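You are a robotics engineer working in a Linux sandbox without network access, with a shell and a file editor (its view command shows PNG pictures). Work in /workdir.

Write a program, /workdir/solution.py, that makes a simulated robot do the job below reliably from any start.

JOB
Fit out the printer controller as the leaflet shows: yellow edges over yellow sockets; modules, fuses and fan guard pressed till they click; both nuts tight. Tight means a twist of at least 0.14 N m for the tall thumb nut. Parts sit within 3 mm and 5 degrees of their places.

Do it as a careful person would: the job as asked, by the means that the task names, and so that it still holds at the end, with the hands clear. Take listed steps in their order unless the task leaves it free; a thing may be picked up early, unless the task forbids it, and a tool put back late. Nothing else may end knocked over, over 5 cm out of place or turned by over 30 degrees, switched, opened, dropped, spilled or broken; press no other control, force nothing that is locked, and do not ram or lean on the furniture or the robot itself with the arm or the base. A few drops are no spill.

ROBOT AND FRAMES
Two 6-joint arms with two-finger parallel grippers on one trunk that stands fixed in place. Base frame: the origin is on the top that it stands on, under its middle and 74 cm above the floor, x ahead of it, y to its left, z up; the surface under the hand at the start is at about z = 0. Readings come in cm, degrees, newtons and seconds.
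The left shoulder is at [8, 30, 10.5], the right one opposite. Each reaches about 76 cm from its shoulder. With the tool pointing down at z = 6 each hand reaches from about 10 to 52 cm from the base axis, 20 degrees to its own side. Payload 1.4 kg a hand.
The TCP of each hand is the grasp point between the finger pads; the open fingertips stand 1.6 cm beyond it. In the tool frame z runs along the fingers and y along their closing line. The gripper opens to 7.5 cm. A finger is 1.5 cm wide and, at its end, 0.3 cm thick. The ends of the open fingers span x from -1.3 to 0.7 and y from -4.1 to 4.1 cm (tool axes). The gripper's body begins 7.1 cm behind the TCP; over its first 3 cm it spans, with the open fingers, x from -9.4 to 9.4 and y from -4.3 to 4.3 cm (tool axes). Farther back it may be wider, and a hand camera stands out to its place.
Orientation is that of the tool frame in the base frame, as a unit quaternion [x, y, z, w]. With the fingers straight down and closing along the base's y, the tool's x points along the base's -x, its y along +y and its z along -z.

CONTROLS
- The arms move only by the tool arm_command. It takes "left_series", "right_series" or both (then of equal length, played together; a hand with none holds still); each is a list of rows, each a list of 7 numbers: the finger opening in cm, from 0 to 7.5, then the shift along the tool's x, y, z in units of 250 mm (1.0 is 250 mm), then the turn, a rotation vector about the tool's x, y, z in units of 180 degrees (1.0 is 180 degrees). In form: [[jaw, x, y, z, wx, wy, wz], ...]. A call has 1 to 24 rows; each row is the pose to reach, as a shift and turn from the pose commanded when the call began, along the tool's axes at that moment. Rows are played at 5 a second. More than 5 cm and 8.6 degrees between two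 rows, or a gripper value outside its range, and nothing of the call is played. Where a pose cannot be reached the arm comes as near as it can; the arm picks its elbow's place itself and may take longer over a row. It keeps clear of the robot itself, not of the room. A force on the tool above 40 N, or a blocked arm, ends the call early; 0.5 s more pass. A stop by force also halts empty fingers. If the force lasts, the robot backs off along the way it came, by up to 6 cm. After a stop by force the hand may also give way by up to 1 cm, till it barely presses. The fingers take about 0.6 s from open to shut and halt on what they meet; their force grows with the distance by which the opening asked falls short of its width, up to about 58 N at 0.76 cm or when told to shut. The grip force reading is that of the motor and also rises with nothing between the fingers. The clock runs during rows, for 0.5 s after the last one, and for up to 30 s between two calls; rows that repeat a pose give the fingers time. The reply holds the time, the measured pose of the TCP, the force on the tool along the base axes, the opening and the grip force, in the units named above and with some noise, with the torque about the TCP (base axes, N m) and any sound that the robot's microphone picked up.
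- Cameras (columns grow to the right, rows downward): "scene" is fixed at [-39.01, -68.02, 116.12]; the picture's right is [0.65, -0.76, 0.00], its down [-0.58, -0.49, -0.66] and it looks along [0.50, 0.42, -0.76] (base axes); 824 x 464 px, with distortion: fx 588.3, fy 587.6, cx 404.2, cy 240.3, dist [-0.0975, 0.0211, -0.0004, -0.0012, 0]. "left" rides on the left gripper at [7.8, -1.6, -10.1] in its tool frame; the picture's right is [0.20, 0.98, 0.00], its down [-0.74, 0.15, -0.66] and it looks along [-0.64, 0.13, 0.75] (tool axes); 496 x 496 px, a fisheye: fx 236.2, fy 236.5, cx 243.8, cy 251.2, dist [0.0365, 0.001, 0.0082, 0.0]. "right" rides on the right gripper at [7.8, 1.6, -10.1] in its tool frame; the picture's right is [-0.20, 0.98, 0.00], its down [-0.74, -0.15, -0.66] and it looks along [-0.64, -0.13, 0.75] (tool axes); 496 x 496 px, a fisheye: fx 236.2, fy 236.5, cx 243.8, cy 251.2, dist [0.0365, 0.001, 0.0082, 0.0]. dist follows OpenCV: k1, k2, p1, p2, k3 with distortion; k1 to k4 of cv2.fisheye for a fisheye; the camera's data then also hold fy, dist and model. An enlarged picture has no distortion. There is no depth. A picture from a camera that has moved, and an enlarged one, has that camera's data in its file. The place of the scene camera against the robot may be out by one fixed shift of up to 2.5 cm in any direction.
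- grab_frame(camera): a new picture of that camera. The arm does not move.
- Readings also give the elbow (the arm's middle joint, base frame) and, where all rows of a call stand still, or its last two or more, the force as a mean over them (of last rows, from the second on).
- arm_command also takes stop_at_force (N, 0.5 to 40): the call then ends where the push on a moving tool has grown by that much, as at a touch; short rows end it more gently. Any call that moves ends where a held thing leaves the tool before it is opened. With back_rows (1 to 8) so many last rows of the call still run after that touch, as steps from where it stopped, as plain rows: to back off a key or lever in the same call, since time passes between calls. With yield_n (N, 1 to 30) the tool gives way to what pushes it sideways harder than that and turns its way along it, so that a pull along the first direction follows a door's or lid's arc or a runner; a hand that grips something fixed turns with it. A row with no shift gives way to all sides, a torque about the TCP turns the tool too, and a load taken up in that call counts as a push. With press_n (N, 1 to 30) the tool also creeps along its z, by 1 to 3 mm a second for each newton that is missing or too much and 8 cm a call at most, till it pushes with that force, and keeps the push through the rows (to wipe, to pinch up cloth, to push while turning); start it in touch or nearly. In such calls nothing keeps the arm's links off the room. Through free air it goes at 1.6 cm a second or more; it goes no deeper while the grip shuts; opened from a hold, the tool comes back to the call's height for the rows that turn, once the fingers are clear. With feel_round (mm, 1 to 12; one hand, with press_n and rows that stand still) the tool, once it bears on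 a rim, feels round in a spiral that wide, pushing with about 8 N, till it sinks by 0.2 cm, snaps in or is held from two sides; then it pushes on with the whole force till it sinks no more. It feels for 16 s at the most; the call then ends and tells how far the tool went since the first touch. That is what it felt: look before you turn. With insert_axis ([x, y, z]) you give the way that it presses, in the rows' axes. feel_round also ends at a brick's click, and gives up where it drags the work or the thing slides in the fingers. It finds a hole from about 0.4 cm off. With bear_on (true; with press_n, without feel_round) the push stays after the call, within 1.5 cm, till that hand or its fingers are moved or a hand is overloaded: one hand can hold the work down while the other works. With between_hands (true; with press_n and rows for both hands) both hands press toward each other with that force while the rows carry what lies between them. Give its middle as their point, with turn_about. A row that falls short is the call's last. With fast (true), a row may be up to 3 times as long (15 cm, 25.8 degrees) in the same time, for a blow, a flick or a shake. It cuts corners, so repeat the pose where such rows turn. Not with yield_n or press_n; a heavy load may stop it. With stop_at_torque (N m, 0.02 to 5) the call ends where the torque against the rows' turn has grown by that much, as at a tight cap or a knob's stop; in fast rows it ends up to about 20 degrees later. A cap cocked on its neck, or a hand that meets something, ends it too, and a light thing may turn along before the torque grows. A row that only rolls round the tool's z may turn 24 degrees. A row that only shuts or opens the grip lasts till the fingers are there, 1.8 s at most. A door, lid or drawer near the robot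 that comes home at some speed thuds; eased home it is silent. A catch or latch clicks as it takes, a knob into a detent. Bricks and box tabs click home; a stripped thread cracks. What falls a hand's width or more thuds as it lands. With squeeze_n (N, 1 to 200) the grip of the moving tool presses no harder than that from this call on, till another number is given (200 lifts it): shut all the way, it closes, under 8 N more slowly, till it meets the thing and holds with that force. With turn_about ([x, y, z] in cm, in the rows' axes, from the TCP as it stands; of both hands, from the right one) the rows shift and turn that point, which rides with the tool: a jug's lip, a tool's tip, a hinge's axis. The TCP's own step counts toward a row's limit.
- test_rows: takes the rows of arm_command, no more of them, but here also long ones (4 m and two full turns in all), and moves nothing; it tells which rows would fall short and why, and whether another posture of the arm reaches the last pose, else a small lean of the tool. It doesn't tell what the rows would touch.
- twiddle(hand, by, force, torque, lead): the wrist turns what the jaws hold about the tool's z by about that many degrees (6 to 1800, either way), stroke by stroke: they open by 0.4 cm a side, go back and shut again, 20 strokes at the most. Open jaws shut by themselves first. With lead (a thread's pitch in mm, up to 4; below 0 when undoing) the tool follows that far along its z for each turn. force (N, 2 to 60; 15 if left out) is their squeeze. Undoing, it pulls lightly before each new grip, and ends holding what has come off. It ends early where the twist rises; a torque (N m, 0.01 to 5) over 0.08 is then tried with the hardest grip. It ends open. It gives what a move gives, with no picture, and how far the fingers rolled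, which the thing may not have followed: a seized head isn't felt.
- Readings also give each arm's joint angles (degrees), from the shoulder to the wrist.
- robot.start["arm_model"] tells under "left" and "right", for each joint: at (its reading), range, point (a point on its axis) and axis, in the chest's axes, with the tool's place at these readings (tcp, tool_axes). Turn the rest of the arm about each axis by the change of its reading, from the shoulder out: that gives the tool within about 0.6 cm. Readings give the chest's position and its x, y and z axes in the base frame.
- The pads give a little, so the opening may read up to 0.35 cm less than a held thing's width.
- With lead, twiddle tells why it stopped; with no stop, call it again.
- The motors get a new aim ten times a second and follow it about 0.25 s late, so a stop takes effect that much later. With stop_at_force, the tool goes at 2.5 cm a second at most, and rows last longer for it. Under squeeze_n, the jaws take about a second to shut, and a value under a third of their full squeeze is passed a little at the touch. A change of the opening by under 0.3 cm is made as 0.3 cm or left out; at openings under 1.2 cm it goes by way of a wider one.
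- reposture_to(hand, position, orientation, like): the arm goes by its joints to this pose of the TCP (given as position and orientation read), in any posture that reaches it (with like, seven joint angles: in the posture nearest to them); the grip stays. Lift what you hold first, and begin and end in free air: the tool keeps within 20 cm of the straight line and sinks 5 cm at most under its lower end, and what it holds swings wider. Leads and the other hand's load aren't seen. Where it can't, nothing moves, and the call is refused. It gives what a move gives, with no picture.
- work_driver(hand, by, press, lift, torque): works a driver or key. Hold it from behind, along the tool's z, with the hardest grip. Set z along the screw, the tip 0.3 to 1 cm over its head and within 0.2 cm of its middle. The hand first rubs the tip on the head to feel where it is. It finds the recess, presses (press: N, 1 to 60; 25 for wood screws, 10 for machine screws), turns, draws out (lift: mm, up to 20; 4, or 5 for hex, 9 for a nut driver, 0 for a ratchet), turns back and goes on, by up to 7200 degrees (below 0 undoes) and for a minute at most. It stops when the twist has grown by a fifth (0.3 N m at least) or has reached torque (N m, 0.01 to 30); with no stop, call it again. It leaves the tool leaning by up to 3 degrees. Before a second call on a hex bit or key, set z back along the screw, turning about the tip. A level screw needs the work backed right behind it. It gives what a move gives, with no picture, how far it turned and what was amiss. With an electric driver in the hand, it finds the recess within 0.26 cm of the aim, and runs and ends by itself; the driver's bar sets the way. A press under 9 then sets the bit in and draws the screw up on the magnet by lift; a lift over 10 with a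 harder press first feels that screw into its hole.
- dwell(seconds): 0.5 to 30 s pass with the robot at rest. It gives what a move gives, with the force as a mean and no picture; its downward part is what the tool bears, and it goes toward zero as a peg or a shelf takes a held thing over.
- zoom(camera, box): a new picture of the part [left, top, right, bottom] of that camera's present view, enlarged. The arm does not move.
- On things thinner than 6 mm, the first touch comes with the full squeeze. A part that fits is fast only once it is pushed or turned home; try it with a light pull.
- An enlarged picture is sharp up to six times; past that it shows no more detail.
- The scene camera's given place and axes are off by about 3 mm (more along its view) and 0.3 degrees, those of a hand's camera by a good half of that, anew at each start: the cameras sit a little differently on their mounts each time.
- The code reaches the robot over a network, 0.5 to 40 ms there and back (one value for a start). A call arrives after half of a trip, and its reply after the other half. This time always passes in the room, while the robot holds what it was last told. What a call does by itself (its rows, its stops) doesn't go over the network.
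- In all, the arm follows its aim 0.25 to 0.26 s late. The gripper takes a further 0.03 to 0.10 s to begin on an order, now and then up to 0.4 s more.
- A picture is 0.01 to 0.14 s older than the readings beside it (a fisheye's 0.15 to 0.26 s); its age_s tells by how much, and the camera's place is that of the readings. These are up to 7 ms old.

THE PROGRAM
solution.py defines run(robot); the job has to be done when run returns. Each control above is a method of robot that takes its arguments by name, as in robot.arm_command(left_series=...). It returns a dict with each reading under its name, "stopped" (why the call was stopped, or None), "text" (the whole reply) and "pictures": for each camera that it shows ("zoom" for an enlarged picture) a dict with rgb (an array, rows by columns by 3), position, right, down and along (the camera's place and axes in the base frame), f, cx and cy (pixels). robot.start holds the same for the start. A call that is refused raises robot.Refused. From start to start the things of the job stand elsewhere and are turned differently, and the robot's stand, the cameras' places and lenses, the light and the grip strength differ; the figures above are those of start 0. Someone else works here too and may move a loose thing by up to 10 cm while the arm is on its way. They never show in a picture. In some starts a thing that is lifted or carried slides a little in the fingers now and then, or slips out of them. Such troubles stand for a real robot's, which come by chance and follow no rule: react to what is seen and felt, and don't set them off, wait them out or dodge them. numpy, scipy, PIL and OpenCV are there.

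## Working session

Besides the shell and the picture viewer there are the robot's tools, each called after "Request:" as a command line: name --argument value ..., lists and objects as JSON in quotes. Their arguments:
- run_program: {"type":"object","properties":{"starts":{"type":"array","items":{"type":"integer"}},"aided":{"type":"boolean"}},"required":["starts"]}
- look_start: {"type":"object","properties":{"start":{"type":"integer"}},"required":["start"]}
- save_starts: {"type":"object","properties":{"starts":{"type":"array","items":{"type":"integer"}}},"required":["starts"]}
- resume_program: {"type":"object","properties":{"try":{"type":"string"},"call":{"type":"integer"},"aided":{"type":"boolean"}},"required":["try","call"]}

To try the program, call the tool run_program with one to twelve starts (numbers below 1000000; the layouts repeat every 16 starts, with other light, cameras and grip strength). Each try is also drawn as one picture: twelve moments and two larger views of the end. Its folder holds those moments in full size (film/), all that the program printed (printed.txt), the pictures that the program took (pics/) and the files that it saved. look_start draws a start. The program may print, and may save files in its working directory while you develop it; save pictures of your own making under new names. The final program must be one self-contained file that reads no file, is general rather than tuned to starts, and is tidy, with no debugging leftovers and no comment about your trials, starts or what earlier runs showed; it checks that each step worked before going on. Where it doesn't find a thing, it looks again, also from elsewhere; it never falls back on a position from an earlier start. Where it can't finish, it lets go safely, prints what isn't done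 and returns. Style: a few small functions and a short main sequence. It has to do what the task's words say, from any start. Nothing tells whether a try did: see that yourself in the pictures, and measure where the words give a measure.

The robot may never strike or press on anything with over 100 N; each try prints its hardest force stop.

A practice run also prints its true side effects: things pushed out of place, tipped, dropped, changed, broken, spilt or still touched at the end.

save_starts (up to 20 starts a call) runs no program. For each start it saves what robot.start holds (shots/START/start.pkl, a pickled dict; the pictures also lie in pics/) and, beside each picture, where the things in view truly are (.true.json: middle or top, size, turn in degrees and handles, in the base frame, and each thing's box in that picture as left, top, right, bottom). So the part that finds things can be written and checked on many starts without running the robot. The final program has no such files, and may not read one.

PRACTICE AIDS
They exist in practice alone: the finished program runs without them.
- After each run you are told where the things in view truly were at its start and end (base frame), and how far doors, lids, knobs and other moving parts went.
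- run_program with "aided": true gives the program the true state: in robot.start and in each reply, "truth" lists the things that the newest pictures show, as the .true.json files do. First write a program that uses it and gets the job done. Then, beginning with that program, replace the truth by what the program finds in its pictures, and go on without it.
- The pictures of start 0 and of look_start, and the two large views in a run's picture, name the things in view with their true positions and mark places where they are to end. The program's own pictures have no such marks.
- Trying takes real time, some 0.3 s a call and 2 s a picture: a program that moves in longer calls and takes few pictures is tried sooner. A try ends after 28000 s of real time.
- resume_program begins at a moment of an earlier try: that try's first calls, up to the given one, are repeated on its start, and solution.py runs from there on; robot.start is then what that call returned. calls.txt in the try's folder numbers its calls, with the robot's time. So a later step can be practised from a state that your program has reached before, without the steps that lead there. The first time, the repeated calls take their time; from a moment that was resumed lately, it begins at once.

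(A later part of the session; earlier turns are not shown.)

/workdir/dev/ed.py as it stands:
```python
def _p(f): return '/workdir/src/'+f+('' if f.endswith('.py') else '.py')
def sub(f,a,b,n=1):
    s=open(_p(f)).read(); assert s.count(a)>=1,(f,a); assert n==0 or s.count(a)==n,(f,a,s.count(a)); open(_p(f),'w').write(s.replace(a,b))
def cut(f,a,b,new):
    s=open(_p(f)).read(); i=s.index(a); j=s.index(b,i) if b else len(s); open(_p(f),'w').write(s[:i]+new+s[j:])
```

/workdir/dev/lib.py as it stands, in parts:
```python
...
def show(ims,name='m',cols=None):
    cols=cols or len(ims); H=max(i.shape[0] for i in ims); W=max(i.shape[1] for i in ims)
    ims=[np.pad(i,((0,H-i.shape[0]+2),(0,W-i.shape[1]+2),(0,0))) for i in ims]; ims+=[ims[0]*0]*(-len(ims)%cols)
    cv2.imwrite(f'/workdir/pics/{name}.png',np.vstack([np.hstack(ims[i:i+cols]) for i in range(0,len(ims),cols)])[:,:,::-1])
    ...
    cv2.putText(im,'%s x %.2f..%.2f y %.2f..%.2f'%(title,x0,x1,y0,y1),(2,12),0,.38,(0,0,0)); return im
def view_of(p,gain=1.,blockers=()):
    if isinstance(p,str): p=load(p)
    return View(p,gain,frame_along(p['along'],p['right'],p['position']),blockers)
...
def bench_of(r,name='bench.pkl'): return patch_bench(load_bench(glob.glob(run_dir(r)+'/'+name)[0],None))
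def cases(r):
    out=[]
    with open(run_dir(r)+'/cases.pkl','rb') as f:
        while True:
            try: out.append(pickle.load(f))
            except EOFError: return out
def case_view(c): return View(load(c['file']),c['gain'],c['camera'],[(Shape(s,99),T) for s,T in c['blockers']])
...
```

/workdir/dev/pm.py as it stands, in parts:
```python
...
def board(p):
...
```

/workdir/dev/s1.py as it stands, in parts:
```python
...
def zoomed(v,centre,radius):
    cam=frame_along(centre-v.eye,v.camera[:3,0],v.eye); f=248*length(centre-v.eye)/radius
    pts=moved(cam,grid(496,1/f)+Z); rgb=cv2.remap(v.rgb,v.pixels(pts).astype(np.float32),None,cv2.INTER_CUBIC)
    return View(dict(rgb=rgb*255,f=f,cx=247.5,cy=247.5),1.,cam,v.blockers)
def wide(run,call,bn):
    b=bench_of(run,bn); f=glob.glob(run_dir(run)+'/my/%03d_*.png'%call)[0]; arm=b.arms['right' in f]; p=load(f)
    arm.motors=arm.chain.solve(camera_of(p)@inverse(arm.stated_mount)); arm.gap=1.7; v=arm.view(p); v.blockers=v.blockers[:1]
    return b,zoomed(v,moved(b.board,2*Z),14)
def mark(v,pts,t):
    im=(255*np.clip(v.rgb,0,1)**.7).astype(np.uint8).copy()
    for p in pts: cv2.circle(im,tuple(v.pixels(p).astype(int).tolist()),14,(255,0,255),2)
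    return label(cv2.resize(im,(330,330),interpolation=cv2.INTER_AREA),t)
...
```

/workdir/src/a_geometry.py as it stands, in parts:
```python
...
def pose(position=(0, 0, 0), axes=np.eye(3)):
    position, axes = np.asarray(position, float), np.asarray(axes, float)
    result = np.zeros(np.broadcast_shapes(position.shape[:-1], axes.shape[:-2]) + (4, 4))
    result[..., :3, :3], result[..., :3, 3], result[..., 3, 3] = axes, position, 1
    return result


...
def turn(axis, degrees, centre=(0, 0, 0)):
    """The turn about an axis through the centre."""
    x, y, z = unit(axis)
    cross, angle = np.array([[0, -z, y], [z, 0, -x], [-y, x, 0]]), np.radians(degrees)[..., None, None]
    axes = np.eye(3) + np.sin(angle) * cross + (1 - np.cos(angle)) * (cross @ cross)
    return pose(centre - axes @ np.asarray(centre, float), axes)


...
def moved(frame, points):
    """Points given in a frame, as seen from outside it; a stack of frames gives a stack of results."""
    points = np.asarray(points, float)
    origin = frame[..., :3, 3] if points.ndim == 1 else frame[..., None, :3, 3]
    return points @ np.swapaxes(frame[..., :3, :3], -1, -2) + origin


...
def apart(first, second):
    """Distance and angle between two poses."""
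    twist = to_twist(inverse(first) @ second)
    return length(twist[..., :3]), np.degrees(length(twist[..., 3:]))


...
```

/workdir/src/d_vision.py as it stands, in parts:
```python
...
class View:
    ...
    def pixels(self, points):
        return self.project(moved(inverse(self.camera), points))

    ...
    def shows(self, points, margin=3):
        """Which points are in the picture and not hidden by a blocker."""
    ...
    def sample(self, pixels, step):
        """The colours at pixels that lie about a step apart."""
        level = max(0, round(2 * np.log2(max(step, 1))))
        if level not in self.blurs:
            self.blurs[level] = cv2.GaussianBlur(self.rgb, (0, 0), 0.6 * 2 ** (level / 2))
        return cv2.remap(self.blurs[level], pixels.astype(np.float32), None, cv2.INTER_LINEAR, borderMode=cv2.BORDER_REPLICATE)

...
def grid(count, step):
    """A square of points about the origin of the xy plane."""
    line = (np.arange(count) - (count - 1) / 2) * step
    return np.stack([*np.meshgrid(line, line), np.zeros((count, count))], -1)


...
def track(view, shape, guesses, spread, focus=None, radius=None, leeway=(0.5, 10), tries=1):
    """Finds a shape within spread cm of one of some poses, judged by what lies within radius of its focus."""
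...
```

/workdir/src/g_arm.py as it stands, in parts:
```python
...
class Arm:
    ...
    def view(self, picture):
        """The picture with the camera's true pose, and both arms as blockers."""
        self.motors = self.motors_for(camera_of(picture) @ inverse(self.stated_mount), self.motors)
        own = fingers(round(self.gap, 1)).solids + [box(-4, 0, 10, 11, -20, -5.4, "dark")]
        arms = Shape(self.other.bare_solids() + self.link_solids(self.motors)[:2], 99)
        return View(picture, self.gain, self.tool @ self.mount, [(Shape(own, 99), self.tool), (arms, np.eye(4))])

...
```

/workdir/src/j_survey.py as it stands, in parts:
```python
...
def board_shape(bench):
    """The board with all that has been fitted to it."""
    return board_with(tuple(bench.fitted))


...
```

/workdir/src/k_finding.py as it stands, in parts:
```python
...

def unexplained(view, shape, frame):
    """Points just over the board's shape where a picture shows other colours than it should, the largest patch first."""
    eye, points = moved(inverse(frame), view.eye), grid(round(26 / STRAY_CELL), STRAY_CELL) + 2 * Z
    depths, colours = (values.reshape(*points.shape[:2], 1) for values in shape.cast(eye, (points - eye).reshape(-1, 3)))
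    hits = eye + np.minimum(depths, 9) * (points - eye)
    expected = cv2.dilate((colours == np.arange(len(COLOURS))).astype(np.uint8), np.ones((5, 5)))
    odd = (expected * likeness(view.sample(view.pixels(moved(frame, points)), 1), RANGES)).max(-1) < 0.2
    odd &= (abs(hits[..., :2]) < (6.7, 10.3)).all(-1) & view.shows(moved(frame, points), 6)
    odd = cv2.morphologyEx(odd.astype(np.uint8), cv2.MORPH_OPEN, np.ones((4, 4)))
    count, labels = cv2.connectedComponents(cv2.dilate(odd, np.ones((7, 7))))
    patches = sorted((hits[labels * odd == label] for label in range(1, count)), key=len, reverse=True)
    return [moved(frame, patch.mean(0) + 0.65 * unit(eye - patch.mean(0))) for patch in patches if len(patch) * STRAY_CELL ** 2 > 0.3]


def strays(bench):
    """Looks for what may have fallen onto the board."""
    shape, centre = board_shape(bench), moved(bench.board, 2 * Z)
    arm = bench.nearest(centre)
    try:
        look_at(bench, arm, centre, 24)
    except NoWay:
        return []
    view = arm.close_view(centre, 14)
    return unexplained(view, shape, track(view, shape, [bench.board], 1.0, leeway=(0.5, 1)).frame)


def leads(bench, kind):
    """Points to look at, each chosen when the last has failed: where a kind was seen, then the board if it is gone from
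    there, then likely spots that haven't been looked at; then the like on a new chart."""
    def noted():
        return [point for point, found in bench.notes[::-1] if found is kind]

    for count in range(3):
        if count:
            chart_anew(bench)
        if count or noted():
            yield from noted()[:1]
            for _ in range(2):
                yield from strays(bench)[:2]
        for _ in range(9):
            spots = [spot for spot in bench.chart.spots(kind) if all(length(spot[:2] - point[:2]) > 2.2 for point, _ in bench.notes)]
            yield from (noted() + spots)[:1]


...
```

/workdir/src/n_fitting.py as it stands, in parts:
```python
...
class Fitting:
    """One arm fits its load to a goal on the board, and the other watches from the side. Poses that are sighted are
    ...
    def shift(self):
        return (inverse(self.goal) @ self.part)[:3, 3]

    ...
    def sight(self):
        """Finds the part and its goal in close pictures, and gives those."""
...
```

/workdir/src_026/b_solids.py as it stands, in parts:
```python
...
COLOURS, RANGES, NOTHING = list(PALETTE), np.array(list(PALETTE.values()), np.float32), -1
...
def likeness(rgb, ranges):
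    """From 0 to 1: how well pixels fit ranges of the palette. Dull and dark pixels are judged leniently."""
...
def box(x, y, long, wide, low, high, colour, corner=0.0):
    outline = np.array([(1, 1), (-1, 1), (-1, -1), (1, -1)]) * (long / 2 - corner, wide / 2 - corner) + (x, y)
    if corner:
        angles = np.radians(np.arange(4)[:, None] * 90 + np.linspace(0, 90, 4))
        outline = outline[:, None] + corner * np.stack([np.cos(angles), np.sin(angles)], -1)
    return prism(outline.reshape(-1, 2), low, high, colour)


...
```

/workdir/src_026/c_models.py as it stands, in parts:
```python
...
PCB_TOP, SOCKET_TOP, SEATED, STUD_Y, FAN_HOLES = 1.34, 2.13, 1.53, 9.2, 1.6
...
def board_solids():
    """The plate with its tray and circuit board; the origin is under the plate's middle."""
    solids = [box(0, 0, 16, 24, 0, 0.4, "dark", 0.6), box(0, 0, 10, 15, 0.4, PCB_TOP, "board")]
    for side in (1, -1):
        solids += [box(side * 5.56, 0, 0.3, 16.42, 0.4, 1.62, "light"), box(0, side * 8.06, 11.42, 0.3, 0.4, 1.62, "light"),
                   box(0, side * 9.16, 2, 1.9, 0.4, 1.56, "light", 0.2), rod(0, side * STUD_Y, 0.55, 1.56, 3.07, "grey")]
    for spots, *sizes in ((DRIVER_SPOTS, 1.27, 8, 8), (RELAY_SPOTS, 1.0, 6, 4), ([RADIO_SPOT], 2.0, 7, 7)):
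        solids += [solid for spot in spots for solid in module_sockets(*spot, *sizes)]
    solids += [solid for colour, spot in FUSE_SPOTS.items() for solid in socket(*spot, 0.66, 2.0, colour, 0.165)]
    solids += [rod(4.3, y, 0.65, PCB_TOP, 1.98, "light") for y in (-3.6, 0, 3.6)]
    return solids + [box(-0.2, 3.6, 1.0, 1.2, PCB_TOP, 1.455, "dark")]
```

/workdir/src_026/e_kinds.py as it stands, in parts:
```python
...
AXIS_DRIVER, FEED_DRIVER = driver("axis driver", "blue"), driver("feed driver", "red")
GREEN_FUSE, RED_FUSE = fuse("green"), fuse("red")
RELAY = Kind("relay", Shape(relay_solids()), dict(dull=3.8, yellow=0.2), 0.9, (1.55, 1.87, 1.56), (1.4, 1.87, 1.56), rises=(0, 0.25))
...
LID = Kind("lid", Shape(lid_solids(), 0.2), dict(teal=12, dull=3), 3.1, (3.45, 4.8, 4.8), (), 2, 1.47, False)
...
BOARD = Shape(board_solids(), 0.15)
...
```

View /workdir/pics/m.png

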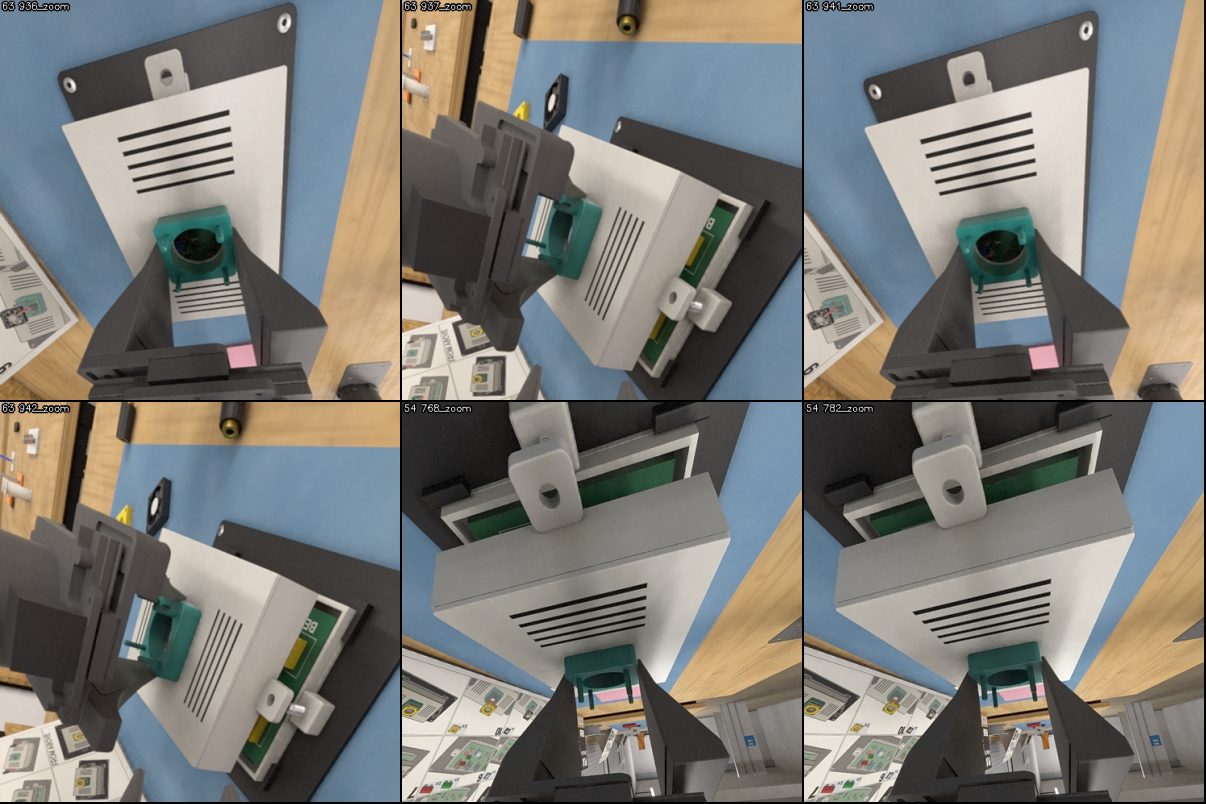

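```bash
cd /workdir/dev; export OMP_NUM_THREADS=1 OPENBLAS_NUM_THREADS=1; sed -i 's/rgb=rgb\*255/rgb=rgb.clip(0,9)*255/' s1.py; python s1.py
```

```text
026_start49 84 0.38 0.2s [array([ 37.79, -15.81,   1.95]), array([ 30.08, -13.9 ,   1.85])]
026_start49 417 0.36 0.3s [array([ 32.  , -26.47,   2.06]), array([ 39.32, -17.93,   1.52]), array([ 36.82, -24.85,   2.41]), array([ 34.  , -19.85,   1.93]), array([ 30.28, -14.34,   1.86])]
026_start49 426 0.37 0.3s [array([ 39.3 , -17.83,   1.5 ]), array([ 29.97, -26.07,   2.03]), array([ 33.93, -19.98,   1.91]), array([ 30.16, -14.42,   1.83])]
026_start48 497 0.38 0.4s [array([29.93,  0.66,  2.07]), array([30.3 , -7.03,  1.88]), array([  24.34,   -4.04, -114.56])]
026_start34 195 0.30 0.3s [array([33.13, -5.36,  1.94]), array([30.44,  5.68,  1.81]), array([34.26,  0.17,  1.89])]
026_start34 210 0.26 0.3s [array([36.45, -4.82,  2.12]), array([31.49, -0.88,  2.17]), array([36.86,  2.72,  3.48]), array([30.33,  6.21,  1.79])]
start34 11 [array([2.89, 6.81, 1.81]), array([-4.08,  5.48,  1.76]), array([-0.27, -0.17,  1.8 ])]
start34 13 [array([6.42, 5.67, 0.9 ]), array([ 0.05, -0.12,  1.87]), array([ 1.27, -5.52,  1.98]), array([-3.74,  5.55,  1.79])]
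start34 15 [array([-6.57, -7.89,  0.93]), array([-4.39,  5.82,  1.85])]
start34 17 [array([   1.16,    1.18, -213.37]), array([-4.11,  5.52,  1.88]), array([-0.31, -0.  ,  1.9 ])]
start34 20 [array([ 2.63, -4.97,  2.19]), array([-4.34, -1.25,  1.83]), array([-4.14,  5.98,  1.9 ]), array([ 0.8 , -5.15,  1.78]), array([-2.39,  2.23,  2.34]), array([-4.16,  2.44,  1.87])]
start34 22 [array([  -1.87,    1.63, -162.96]), array([2.53, 2.34, 2.38]), array([-4.14,  5.95,  1.97]), array([ 0.86, -4.92,  1.87])]
start34 24 [array([-4.04,  5.23,  1.93]), array([2.73, 6.38, 2.08]), array([ 0.85, -5.04,  1.96]), array([-0.24,  0.01,  1.96])]
start48 13 [array([2.97, 5.82, 2.11]), array([ 0.84, -4.79,  1.67]), array([-4.24,  5.94,  1.77]), array([ 2.72, -5.35,  2.1 ]), array([-4.38, -1.07,  1.71]), array([-1.78, -4.74,  1.7 ])]
start48 15 [array([-3.42, -1.27,  2.1 ]), array([ 1.03, -4.93,  1.84]), array([-3.88,  5.91,  1.93]), array([-1.57, -5.06,  1.84]), array([-0.08,  0.52,  1.89])]
start48 22 [array([2.95, 6.87, 1.77]), array([-0.33, -0.16,  1.79])]
start48 24 [array([-1.31, -5.53,  2.37])]
start48 26 [array([   6.16,    1.09, -135.92]), array([3.16, 6.41, 1.93]), array([ 2.5 , -4.87,  2.3 ])]
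start48 28 [array([ 2.71, -4.45,  2.12]), array([-2.31,  6.26,  2.05]), array([-0.18, -0.05,  1.9 ]), array([-4.04,  5.5 ,  1.86])]
start49 5 [array([ 0.85, -5.21,  1.96]), array([-4.26, -1.64,  1.99]), array([-4.05,  5.71,  1.96]), array([-0.2 ,  0.17,  1.97]), array([-4.35, -5.1 ,  1.98])]
start49 7 [array([-4.34, -1.97,  1.89]), array([-4.1 ,  5.14,  1.8 ]), array([-2.31, -0.52,  2.03]), array([ 2.72, -4.43,  2.06]), array([ 0.71, -5.45,  1.89]), array([  -3.29,    5.89, -137.96]), array([-0.28, -0.09,  1.84])]
start49 11 [array([-4.26, -1.31,  1.9 ]), array([ 0.82, -5.13,  1.84]), array([-4.08,  5.86,  1.96]), array([-0.26,  0.5 ,  1.89])]
start49 15 [array([ 0.78, -5.04,  1.69]), array([-4.24,  6.26,  1.81])]
start49 17 [array([ 2.26, -4.8 ,  2.02]), array([-2.78, -1.49,  1.94]), array([2.69, 6.05, 2.3 ]), array([ 2.94, -1.65,  2.16]), array([-1.51, -5.03,  1.71]), array([-3.88,  6.38,  1.8 ])]
start49 19 [array([ 0.96, -5.12,  1.84]), array([-2.48, -0.91,  2.35]), array([-4.13, -1.34,  1.87]), array([-3.96,  6.12,  1.94]), array([-0.1 ,  0.5 ,  1.89]), array([-1.62, -4.84,  1.85])]
start49 21 [array([-2.36, -1.3 ,  2.03]), array([ 0.84, -4.98,  1.67]), array([-4.1 ,  6.33,  1.78]), array([ 2.44, -5.25,  2.15])]
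start53 5 [array([  -0.36,   -7.2 , -166.79]), array([-4.06,  5.08,  1.86]), array([-4.26, -1.85,  1.93]), array([ 0.78, -5.73,  1.93]), array([-4.09,  1.76,  1.89]), array([-2.32,  2.65,  2.07]), array([-0.22, -0.09,  1.89]), array([-4.34, -5.39,  1.95])]
start53 7 [array([-4.25, -1.65,  1.98]), array([ 2.58, -4.89,  2.41]), array([ 0.77, -5.41,  1.95]), array([-4.09,  5.71,  1.96]), array([-4.1 ,  2.07,  1.98]), array([-0.24,  0.2 ,  1.96]), array([-1.75, -5.08,  1.99])]
start53 11 [array([   4.25,    1.03, -213.48]), array([2.7 , 6.43, 2.02]), array([-4.21,  5.44,  1.9 ]), array([ 0.68, -5.18,  1.9 ]), array([-0.39,  0.08,  1.9 ]), array([-4.43, -2.39,  1.94])]
start53 15 [array([2.87, 2.27, 2.15]), array([-0.33,  0.59,  1.74])]
start53 17 [array([ 2.59, -1.17,  2.54]), array([-0.19,  0.29,  1.97])]
start53 19 [array([   1.57,   -4.44, -158.78]), array([-2.63, -0.82,  2.43]), array([-0.35,  0.45,  1.83])]
start53 21 [array([-0.07,  0.43,  1.94])]
start54 7 [array([ 2.69, -4.94,  2.23]), array([   0.76,    6.19, -159.01]), array([-2.5 , -0.9 ,  2.34]), array([-4.13, -1.36,  1.86]), array([-3.95,  6.08,  1.95]), array([ 1.03, -4.75,  1.82]), array([-0.13,  0.48,  1.89])]
start54 9 [array([   2.73,    1.14, -181.53]), array([ 0.66, -5.27,  1.84]), array([-4.42, -1.58,  1.91]), array([2.46, 2.37, 2.45]), array([-4.25,  5.91,  1.94]), array([-1.87, -4.96,  1.91]), array([-0.39,  0.32,  1.88])]
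start54 11 [array([ 0.36, -5.48,  1.71]), array([-4.53,  5.75,  1.76]), array([-2.03, -5.09,  1.75])]
start54 13 [array([   0.84,    0.5 , -165.16]), array([ 2.72, -4.42,  2.05]), array([-4.16,  5.06,  1.82]), array([ 0.72, -5.53,  1.88]), array([-2.25,  2.76,  1.99]), array([3.61, 6.93, 1.76])]
start54 16 [array([ 2.8 , -0.52,  1.89]), array([-4.02,  5.41,  1.7 ])]
start54 18 [array([-0.17, -0.14,  1.85]), array([-4.  ,  5.46,  1.8 ])]
start54 20 [array([-0.2 ,  0.19,  1.98])]
start54 22 [array([-4.43,  5.62,  1.73])]
start55 11 [array([-4.54, -1.39,  1.73]), array([ 2.7 , -1.43,  2.11]), array([ 0.6 , -4.98,  1.68]), array([-4.41,  5.81,  1.78]), array([-4.39,  2.27,  1.76]), array([-2. , -5. ,  1.7])]
start55 13 [array([-4.11, -1.41,  1.94]), array([-3.86,  5.56,  1.98]), array([2.8 , 2.34, 2.41]), array([ 0.94, -4.87,  1.91]), array([-3.93,  2.29,  1.97]), array([-1.6 , -5.17,  1.91]), array([-0.1 ,  0.4 ,  1.96])]
start55 15 [array([ 0.79, -4.98,  1.84]), array([  -3.96,   -0.2 , -155.29]), array([-4.13,  2.22,  1.93]), array([-4.33, -1.27,  1.9 ]), array([-4.18,  5.74,  1.96]), array([2.5 , 6.  , 2.47]), array([-1.9 , -4.85,  1.85]), array([-4.42, -4.8 ,  1.86]), array([-0.31,  0.45,  1.89])]
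start55 17 [array([ 0.63, -5.26,  1.79]), array([-4.45,  5.41,  1.82]), array([-4.65, -1.66,  1.84]), array([2.95, 6.49, 1.91]), array([-4.42,  2.14,  1.83]), array([-2.08, -5.35,  1.81]), array([-4.72, -5.12,  1.84])]
start55 20 [array([-4.34, -2.11,  1.71]), array([2.95, 7.08, 1.8 ]), array([-2.36, -0.03,  1.82]), array([-4.12,  4.98,  1.65]), array([ 0.73, -5.94,  1.73]), array([-4.91, -8.66,  1.4 ]), array([-4.12,  1.44,  1.68]), array([ 4.41, -8.6 ,  1.34])]
start55 22 [array([ 0.93, -5.3 ,  1.98]), array([-3.97,  5.33,  1.91]), array([2.78, 2.74, 2.13]), array([-4.15, -1.89,  1.96]), array([-0.1 ,  0.02,  1.95]), array([-1.74, -5.34,  1.98]), array([-4.25, -5.3 ,  1.98])]
start55 24 [array([  -2.22,    0.02, -158.82]), array([ 0.77, -5.48,  1.92]), array([-4.34, -1.87,  1.94]), array([-4.12,  5.48,  1.87]), array([-0.31, -0.01,  1.9 ]), array([-4.44, -5.29,  1.97])]
start55 26 [array([-4.34,  5.18,  1.75]), array([-4.42,  1.83,  1.78]), array([-2.15,  2.74,  1.95]), array([-4.6 , -2.53,  1.82])]
start56 13 [array([ 0.93, -5.13,  1.95]), array([-4.16, -1.53,  1.98]), array([ 2.8 , -1.27,  2.41]), array([-3.98,  5.43,  1.99]), array([-3.95,  2.19,  1.99]), array([-0.1 ,  0.24,  1.98]), array([-1.6 , -4.96,  1.96]), array([-4.25, -4.97,  1.95])]
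start56 19 [array([   1.17,    2.44, -175.06]), array([ 0.76, -5.07,  1.84]), array([-4.42, -1.55,  1.91]), array([-4.23,  5.78,  1.95]), array([-1.8 , -4.87,  1.89]), array([-4.17,  2.23,  1.93])]
start56 24 [array([ 0.76, -5.58,  1.78]), array([-4.34, -2.02,  1.77]), array([ 2.88, -0.51,  1.88]), array([-4.15,  5.04,  1.7 ])]
start56 26 [array([   0.22,    0.67, -198.31]), array([ 0.78, -5.31,  1.94]), array([-4.14,  5.62,  1.94]), array([-0.28,  0.11,  1.95]), array([-4.33, -2.37,  1.98]), array([-4.34, -0.95,  1.97])]
start56 28 [array([ 0.61, -5.44,  1.81]), array([-4.34,  5.36,  1.79]), array([ 2.88, -0.78,  1.97])]
start56 30 [array([ 0.77, -5.68,  1.81]), array([-4.33, -2.04,  1.8 ]), array([-4.11,  5.06,  1.73]), array([2.82, 3.09, 1.88])]
start58 10 [array([ 2.61, -4.83,  2.24]), array([-2.63, -0.8 ,  2.41]), array([-0.34,  0.52,  1.82])]
start58 12 [array([2.67, 2.41, 2.57]), array([-0.01,  0.34,  1.95]), array([-1.47, -5.25,  2.1 ])]
start58 14 [array([   1.23,    0.95, -216.68]), array([-0.32,  0.28,  1.92])]
start58 16 [array([ 2.93, -0.77,  1.94]), array([-2.18,  2.72,  1.97])]
start58 19 [array([-2.19, -0.1 ,  1.83]), array([ 2.84, -4.08,  1.87]), array([-4.06,  5.36,  1.66])]
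start58 21 [array([-0.06, -0.03,  1.94])]
start58 23 [array([   0.72,    0.52, -204.95]), array([2.72, 2.78, 2.05]), array([-0.34,  0.03,  1.9 ])]
start58 25 [array([-2.08,  6.35,  1.94]), array([-4.41,  5.68,  1.76])]
start59 5 [array([-4.16, -1.4 ,  1.92]), array([2.62, 5.92, 2.43]), array([ 0.88, -5.23,  1.87]), array([-3.99,  5.96,  1.98]), array([-4.  ,  2.34,  1.96]), array([-0.18,  0.38,  1.93]), array([-1.74, -4.87,  1.88])]
start59 7 [array([2.8 , 2.3 , 2.23]), array([ 0.62, -5.3 ,  1.8 ]), array([-4.55, -1.52,  1.87]), array([-4.38,  5.7 ,  1.89])]
start59 14 [array([ 2.82, -0.52,  1.89]), array([-4.28, -2.16,  1.77]), array([ 0.74, -5.78,  1.79]), array([-4.08,  5.34,  1.7 ])]
start59 16 [array([6.38, 5.57, 0.77]), array([-3.82,  4.97,  1.69]), array([-3.84, -2.31,  1.89]), array([ 1.14, -5.6 ,  1.84]), array([ 0.02, -0.22,  1.76])]
start59 18 [array([6.38, 5.18, 0.87]), array([-3.96,  5.07,  1.82]), array([-2.5 , -0.55,  2.07]), array([-0.1 , -0.12,  1.87])]
start59 20 [array([-4.17,  5.13,  1.81]), array([ 2.78, -4.41,  2.03]), array([-1.99,  2.72,  1.98]), array([ 0.65, -5.4 ,  1.86])]
start60 10 [array([ 2.72, -4.42,  2.04]), array([ 0.71, -5.62,  1.87]), array([-4.18,  5.51,  1.81]), array([-2.26,  2.68,  2.03]), array([-0.33, -0.06,  1.84])]
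start60 12 [array([ 0.83, -5.41,  1.96]), array([-4.09,  5.59,  1.93]), array([2.61, 6.36, 2.1 ]), array([  -4.52,   -5.29, -196.48]), array([-0.24,  0.02,  1.95]), array([-4.26, -2.46,  1.97])]
start60 14 [array([ 2.49, -1.28,  2.28]), array([-4.43,  5.82,  1.85]), array([ 0.6 , -5.06,  1.78])]
start60 16 [array([   3.85,    1.06, -171.72]), array([-4.24,  5.53,  1.9 ]), array([ 2.45, -4.83,  2.44]), array([ 0.64, -5.12,  1.87])]
start60 20 [array([ 2.62, -4.89,  2.22]), array([-2.4 ,  2.31,  2.38]), array([-0.27,  0.53,  1.83])]
start60 22 [array([-0.13,  0.65,  1.78])]
start60 24 [array([  -1.61,    1.59, -142.42]), array([2.45, 2.39, 2.48]), array([-0.31,  0.33,  1.91])]
start60 26 [array([-0.29,  0.12,  1.96]), array([-4.06,  5.74,  1.95])]
start61 5 [array([   0.12,   -7.19, -164.57]), array([-0.19, -0.05,  1.9 ])]
start61 7 [array([2.78, 6.39, 2.03]), array([-0.42,  0.11,  1.88])]
start61 11 [array([ 2.44, -4.81,  2.36])]
start61 16 [array([-4.18, -1.6 ,  1.97]), array([-3.95,  5.5 ,  1.99]), array([-3.97,  2.04,  1.99]), array([ 0.88, -5.09,  1.93]), array([ 2.63, -1.24,  2.42]), array([-1.68, -5.14,  1.99]), array([-0.18,  0.29,  1.97]), array([-4.25, -4.93,  1.94])]
start61 20 [array([   1.01,   -0.16, -182.8 ]), array([ 0.81, -4.92,  1.81]), array([-4.4 , -1.48,  1.87]), array([-4.23,  2.23,  1.9 ]), array([-1.81, -5.11,  1.85]), array([-4.25,  5.89,  1.92]), array([-4.49, -4.82,  1.84])]
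start63 11 [array([3.21, 6.94, 1.71]), array([-4.32,  5.45,  1.73]), array([-4.56, -2.59,  1.79])]
start63 13 [array([   1.17,   -6.66, -160.52]), array([-3.92, -2.01,  1.88]), array([ 1.14, -5.59,  1.94]), array([-0.01, -0.08,  1.89]), array([-1.46, -5.78,  2.13]), array([-3.8 ,  5.52,  1.82])]
start63 15 [array([2.77, 6.39, 2.04]), array([-4.26,  5.64,  1.9 ]), array([-0.39,  0.12,  1.89])]
start63 17 [array([   0.68,    0.55, -144.52]), array([-4.49, -1.42,  1.9 ]), array([-4.31,  5.86,  1.92]), array([-1.9 , -4.97,  1.85])]
start63 20 [array([ 0.88, -4.81,  1.69]), array([2.61, 6.03, 2.28]), array([-4.26, -1.17,  1.73]), array([ 2.73, -5.28,  2.14]), array([-4.06,  6.39,  1.8 ])]
start63 22 [array([ 0.87, -5.07,  1.9 ]), array([2.6 , 6.01, 2.55]), array([-0.19,  0.43,  1.94]), array([-4.03,  6.07,  1.98]), array([-6.3 ,  5.72,  1.04])]
start63 24 [array([2.76, 2.35, 2.33]), array([-4.3 ,  5.65,  1.91]), array([ 0.67, -4.91,  1.82]), array([-0.44,  0.31,  1.86])]
start63 26 [array([2.93, 2.88, 1.93]), array([-4.34,  5.22,  1.83]), array([ 0.7 , -5.01,  1.83]), array([-2.17,  6.38,  1.95])]
```

```bash
cd /workdir/dev; export OMP_NUM_THREADS=1 OPENBLAS_NUM_THREADS=1; python - <<'EOF'
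from ed import *
sub('c_models','''    return solids + [box(-0.2, 3.6, 1.0, 1.2, PCB_TOP, 1.455, "dark")]''','''    return solids + [box(-0.2, y, 1.0, 1.2, PCB_TOP, 1.455, "dark") for y in (0, 3.6)]''')
sub('k_finding','''    odd = (expected * likeness(view.sample(view.pixels(moved(frame, points)), 1), RANGES)).max(-1) < 0.2
    odd &= (abs(hits[..., :2]) < (6.7, 10.3)).all(-1) & view.shows(moved(frame, points), 6)
    odd = cv2.morphologyEx(odd.astype(np.uint8), cv2.MORPH_OPEN, np.ones((4, 4)))
''','''    alike = likeness(view.sample(view.pixels(moved(frame, points)), 1), RANGES)
    odd = ((expected * alike).max(-1) < 0.2) & (alike[..., : COLOURS.index("light")].max(-1) > 0.6)
    odd &= (abs(hits) < (6.7, 10.3, 9)).all(-1) & view.shows(moved(frame, points), 6)
    odd = cv2.morphologyEx(odd.astype(np.uint8), cv2.MORPH_OPEN, np.ones((3, 3)))
''')
sub('k_finding','STRAY_CELL ** 2 > 0.3]','STRAY_CELL ** 2 > 0.5]')
sub('k_finding','cv2.dilate(odd, np.ones((7, 7)))','cv2.dilate(odd, np.ones((5, 5)))')
EOF
python s1.py | cut -c1-150 | awk 'NR<=16{print} END{print NR}'
```

```text
026_start49 84 0.38 0.2s [array([ 37.72, -15.91,   1.97])]
026_start49 417 0.36 0.3s [array([ 31.  , -25.69,   1.96]), array([ 32.03, -27.47,   2.17]), array([ 39.28, -18.05,   1.54]), array([ 36.74, -24.88,  
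026_start49 426 0.36 0.3s [array([ 39.24, -17.97,   1.53]), array([ 29.88, -26.16,   2.01]), array([ 30.06, -14.56,   1.84])]
026_start48 497 0.37 0.4s [array([29.91,  0.62,  2.08]), array([30.2, -7.1,  1.9])]
026_start34 195 0.31 0.3s [array([33.  , -5.46,  1.94]), array([30.32,  5.57,  1.8 ])]
026_start34 210 0.26 0.3s [array([36.34, -4.94,  2.01])]
start34 13 [array([6.33, 5.77, 0.9 ]), array([ 1.14, -5.52,  1.92]), array([-3.85,  5.28,  1.8 ])]
start34 15 [array([-4.68, -1.62,  1.87]), array([-4.49,  5.65,  1.85]), array([-6.63, -7.52,  0.93])]
start34 17 [array([-4.23,  5.4 ,  1.88]), array([-4.46, -1.87,  1.93])]
start34 20 [array([ 2.52, -5.04,  2.14]), array([-4.44, -1.36,  1.83]), array([ 0.7 , -5.13,  1.78]), array([-4.26,  5.84,  1.9 ]), array([-4.28,  2.2
start34 22 [array([ 0.76, -5.05,  1.87]), array([-4.42, -1.5 ,  1.93]), array([-4.24,  5.66,  1.97]), array([-4.24,  2.22,  1.96]), array([2.42, 2.35,
start34 24 [array([ 0.78, -5.33,  1.97]), array([-4.14,  5.1 ,  1.93]), array([-4.33, -1.87,  1.98]), array([-4.15,  1.68,  1.96])]
start48 13 [array([ 0.7 , -4.95,  1.67]), array([2.64, 5.87, 2.17])]
start48 15 [array([ 0.92, -5.05,  1.84])]
start48 26 [array([-2.66,  7.68,  1.52])]
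start49 5 [array([ 0.77, -5.36,  1.96]), array([-4.35, -1.68,  1.99]), array([-4.16,  1.68,  1.98]), array([-4.15,  5.33,  1.96])]
68
```

View /workdir/pics/m.png

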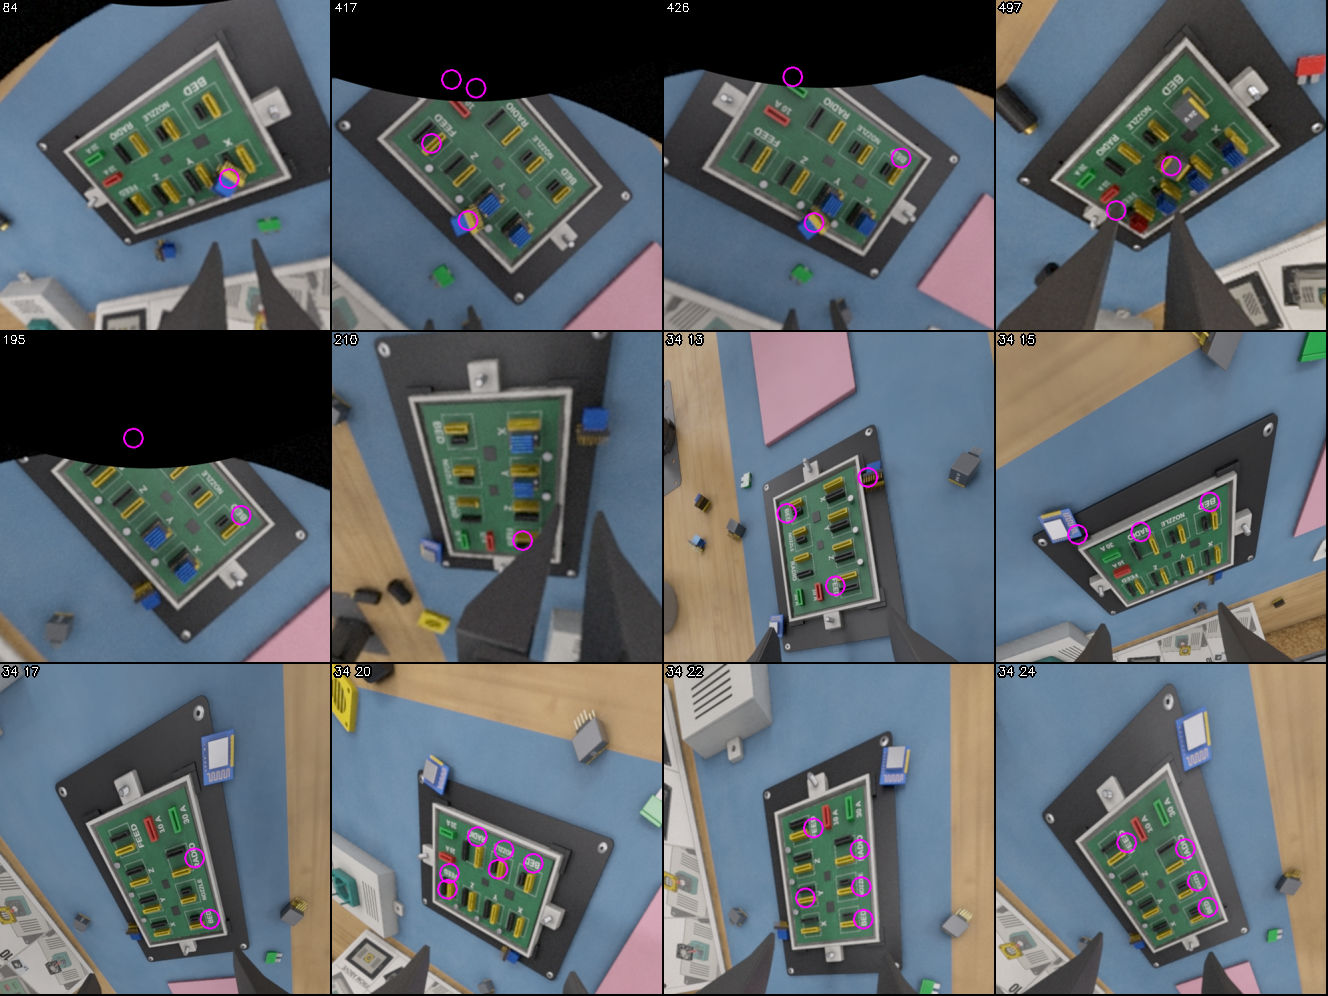

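```bash
cd /workdir/dev; export OMP_NUM_THREADS=1 OPENBLAS_NUM_THREADS=1; python - <<'EOF'
from ed import *
sub('k_finding','''def unexplained(view, shape, frame):
    """Points just over the board's shape where a picture shows other colours than it should, the largest patch first."""''',
'''def unexplained(view, shape, frame, kind):
    """Points just over the board's shape where a picture shows a kind's colours though it shouldn't, the largest patch
    first. The board's lettering is thin and bright, and is left out."""''')
sub('k_finding','''    alike = likeness(view.sample(view.pixels(moved(frame, points)), 1), RANGES)
    odd = ((expected * alike).max(-1) < 0.2) & (alike[..., : COLOURS.index("light")].max(-1) > 0.6)
''','''    rgb = view.sample(view.pixels(moved(frame, points)), 1)
    alike = likeness(cv2.morphologyEx(rgb, cv2.MORPH_OPEN, np.ones((5, 5))), RANGES)
    own = [colour for colour in np.unique(kind.shape.colours) if COLOURS[colour] not in ("light", "hole")]
    odd = ((expected * alike).max(-1) < 0.15) & (alike[..., own].max(-1) > 0.6)
''')
sub('k_finding','def strays(bench):\n    """Looks for what may have fallen onto the board."""','def strays(bench, kind):\n    """Looks for a part that may have fallen onto the board."""')
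sub('k_finding','leeway=(0.5, 1)).frame)','leeway=(0.5, 1)).frame, kind)')
sub('k_finding','strays(bench)[:2]','strays(bench, kind)[:2]')
EOF
cat > s2.py <<'EOF'
from s1 import *
import collections
ims=[]
for run,call,bn,k in [('026_start49',84,'bench0*',AXIS_DRIVER),('026_start49',426,'bench2*',AXIS_DRIVER),('026_start48',497,'bench5*',RELAY)]:
    b,v=wide(run,call,bn); sh=board_shape(b); s=track(v,sh,[b.board],1.0,leeway=(.5,1)); pts=unexplained(v,sh,s.frame,k); print(call,pts)
cnt=collections.Counter(); N=0
for r in sorted(glob.glob('/workdir/runs/026_*')):
    for c in cases(r):
        if c['fn']=='track' and c['shape']=='board' and c['call']<50 and c['share']>.45:
            v=case_view(c); N+=1
            for k in (AXIS_DRIVER,RELAY,GREEN_FUSE,RED_FUSE):
                pts=unexplained(v,BOARD,c['frame'],k); cnt[k.name]+=bool(pts)
                if pts and cnt[k.name]<5: ims.append(mark(v,pts,r[-2:]+' %d %s'%(c['call'],k.name)))
print(N,cnt); show(ims[:12],cols=4)
EOF
python s2.py
```

```text
84 [array([ 37.77, -15.95,   1.96])]
426 [array([ 39.19, -18.  ,   1.55]), array([ 29.88, -26.16,   2.01])]
497 [array([29.48,  0.5 ,  1.97]), array([30.23, -7.12,  1.9 ])]
83 Counter({'relay': 51, 'axis driver': 40, 'green fuse': 0, 'red fuse': 0})
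```

View /workdir/pics/m.png

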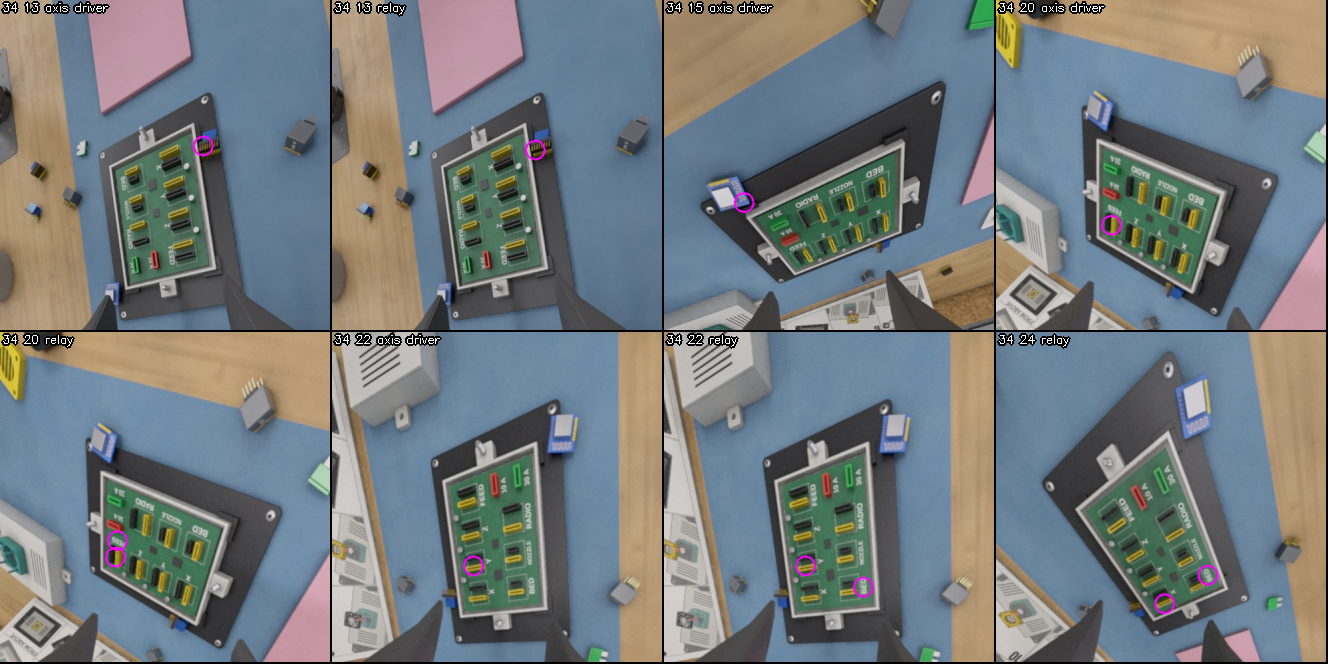

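```bash
cd /workdir/dev; export OMP_NUM_THREADS=1 OPENBLAS_NUM_THREADS=1; python - <<'EOF'
from ed import *
sub('k_finding','grid(round(26 / STRAY_CELL), STRAY_CELL) + 2 * Z','moved(pose(2 * Z) @ turn(Z, 30), grid(round(26 / STRAY_CELL), STRAY_CELL))')
sub('k_finding','STRAY_CELL ** 2 > 0.5]','STRAY_CELL ** 2 > 0.7]')
EOF
python s2.py
```

```text
84 [array([ 37.9 , -16.14,   1.93])]
426 [array([ 39.21, -17.94,   1.52]), array([ 29.93, -26.2 ,   2.01])]
497 [array([29.35,  0.51,  1.98]), array([30.22, -7.17,  1.89])]
83 Counter({'relay': 17, 'axis driver': 4, 'green fuse': 0, 'red fuse': 0})
```

```bash
cd /workdir/dev; export OMP_NUM_THREADS=1 OPENBLAS_NUM_THREADS=1; cat > s3.py <<'EOF'
from lib import *
class A: pass
def replay(r,most,last=False):
    b=bench_of(r,'bench9_*'); cs=[c for c in cases(r) if c['fn']=='track' and c['shape'] is not None and not isinstance(c['shape'],str) and len(c['blockers'][-1][0])==len(LID.shape.solids)]
    pairs=[(a,c) for a,c in zip(cs,cs[1:]) if c['call']==a['call']+1]; out=[]
    for a,c in (pairs[-most:] if last else pairs[:most]):
        part=a['blockers'][-1][1]; arms=[A(),A()]
        for arm,case in zip(arms,(a,c)):
            v=case_view(case); v.blockers=v.blockers[:-1]; arm.close_view=lambda *x,v=v:v
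        arm=arms[0]; arm.other=arms[1]; arm.load=LID; arm.part=part; arm.tool=a['camera']
        goal=min(b.board@pose((0,0,1.6))@LID.symmetries,key=lambda g:apart(g,part)[1]); f=Fitting(b,arm,goal); f.watching=True
        try: f.sight(); out.append('%d %s'%(c['call'],f.shift.round(2)))
        except Setback as e: out.append('%d %s'%(c['call'],e))
    print(r[-2:],' '.join(out))
replay('026_start63',14)
for s in (34,53,54,55,56,59): replay('026_start%d'%s,3,True)
EOF
python s3.py; cd ..; for r in 34 53 54 55 56 59; do dev/lg 026_start$r 0 2000 'miss|STEP 10' 40 | grep -B3 "STEP 10" | head -3 | tr '\n' ' '; echo; done
```

```text
63 902 [-0.38 -0.07  3.09] 907 [-0.47 -0.4   1.45] 912 [ 0.32 -0.22  1.44] 917 [-0.02 -0.29  1.64] 920 [-0.13 -0.39  1.45] 924 [-0.25 -0.02  0.79] 927 [-0.25  0.05  2.09] 932 [-0.15 -0.18  1.6 ] 937 [ 0.04 -0.54  1.57] 942 [ 0.07 -0.79  1.71] 947 [-0.02 -0.03  1.69] 951 [-0.01 -0.44  1.59] 956 [ 0.06 -0.08  1.84] 960 [-0.01 -0.54  1.74]
34 889 [0.   0.06 0.07] 892 [ 0.01  0.04 -0.04] 896 [-0.01  0.06 -0.05]
53 830 [0.   0.07 0.02] 833 [0.03 0.08 0.  ] 837 [ 0.02  0.09 -0.06]
54 849 [-0.05  0.06 -0.07] 852 [ 0.11 -0.03  0.27] 856 [-0.02  0.07 -0.11]
55 699 [-0.06 -0.23 -0.23] 702 [ 0.09 -0.04  0.06] 706 [ 0.07  0.09 -0.09]
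56 740 [-0.02  0.04 -0.05] 743 [-0.04  0.02 -0.06] 747 [-0.    0.03 -0.07]
59 807 [-0.34  0.1   0.21] 810 [-0.01 -0.01 -0.07] 814 [ 0.04  0.02 -0.08]
889 miss [.01 .06 .07] [-.4 -.5 -.1] v2 892 miss [.02 .04 -.05] [-.2 -.2 -.2] v2 896 miss [0. .05 -.05] [-.2 -.2 -.2] v2 
830 miss [-.01 -.03 -.03] [-.8 .1 .1] v2 833 miss [.01 -.01 -.04] [-.8 .3 0.] v2 837 miss [.01 .02 -.1] [-.4 .2 0.] v2 he 
849 miss [.07 .02 .03] [.2 .3 0.] v2 hel 852 miss [-.1 .06 .11] [.5 .2 -.3] v2 he 856 miss [-.04 .07 -.11] [.1 .1 -.1] v2 
699 miss [.07 .11 -.1] [.3 .2 -.2] v2 he 702 miss [.04 .11 -.1] [.3 .2 -.1] v2 he 706 miss [.09 .11 -.11] [.3 .2 -.2] v2 h 
740 miss [-.05 .05 -.04] [-0. -.3 -.1] v 743 miss [-.04 .01 -.07] [-.2 -.3 -.2] v 747 miss [-.01 .03 -.07] [-.1 -.4 -.1] v 
807 miss [-.14 .03 .1] [.7 -.1 .3] v2 he 810 miss [-.01 .01 -.04] [-.7 -.8 -.4] v 814 miss [.03 -.01 -.11] [-.4 -.7 -.3] v 
```

```bash
cd /workdir/dev; export OMP_NUM_THREADS=1 OPENBLAS_NUM_THREADS=1; cat far.py | head -20; cd ..; dev/lg 026_start60 0 2000 'STEP 7|= identify \(green' 130 | head -4;  dev/lg 026_start58 0 2000 'STEP 8|= identify \(red' 130 | head -4; ls runs/026_start{60,58,61}/bench[78]*
```

```text
from lib import *
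import re
def logged(run,call):
    for l in open(run_dir(run)+'/log.txt'):
        if re.match(r'\s*%d .*= identify'%call,l):
            n=[float(x) for x in re.findall(r'-?\d*\.\d+',l.split('= identify')[1])]
            p,a,b=np.array(n[:3]),np.array(n[3:6]),np.array(n[6:9])
            z,x=(a,b) if l.index('z(')<l.index('x(') else (b,a)
            return frame_along(z,x,p)
CASES=[('025_start18','bench3_305.pkl',309,3),('025_start22','bench5_431.pkl',439,5),('025_start26','bench8_684.pkl',688,8),('025_start31','bench11_930.pkl',934,11)]
if __name__=='__main__':
  for run,bn,call,step in CASES:
    b=bench_of(run,bn); kind,place=STEPS[step]; F=logged(run,call); c=middle(kind,F)
    print(run,kind.name,c,'leaflet',b.leaflet[:2,3],swing(Z,X,b.leaflet[:3,0]),'in leaflet',moved(inverse(b.leaflet),c),'\n',F[:3,:3].T.round(2).tolist())
    for arm in b.arms:
        g=useful_grasps(b,arm,kind,place); tools,sunk,skew=picking_poses(kind,F,g,3.0); steep=angle_between(tools[...,:3,2],-Z)
        sl=np.array([arm.slack(p) for p in (tools,tools@pose(-3*Z),b.raised(arm,tools@pose(-3*Z),3))]).T
        ok=(skew<46)&(sunk<.9)&(steep<70)&(sl[:,0]>0)
        print(' ',arm.side,len(g.costs),ok.sum())
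        for k in np.flatnonzero(ok)[:14]:
694 STEP 7
698 = identify (green fuse, [31.22 31.79 1.27 z(.57 .74 -.35)])
719 = identify (green fuse, [30.73 31.68 .86 z(.62 .73 -.29)])
738 = identify (green fuse, [30.23 32.05 .74 z(.70 .67 -.24)])
642 STEP 8
646 = identify (red fuse, [60.65 27.86 .10 z(-.47 -.88 .05)])
664 = identify (red fuse, [61.92 27.86 .27 z(.07 -1.00 -.01)])
752 = identify (red fuse, [61.88 27.79 .26 z(.07 -1.00 -.00)])
runs/026_start58/bench7_520.pkl
runs/026_start58/bench8_642.pkl
runs/026_start60/bench7_694.pkl
runs/026_start61/bench7_509.pkl
runs/026_start61/bench8_565.pkl
```

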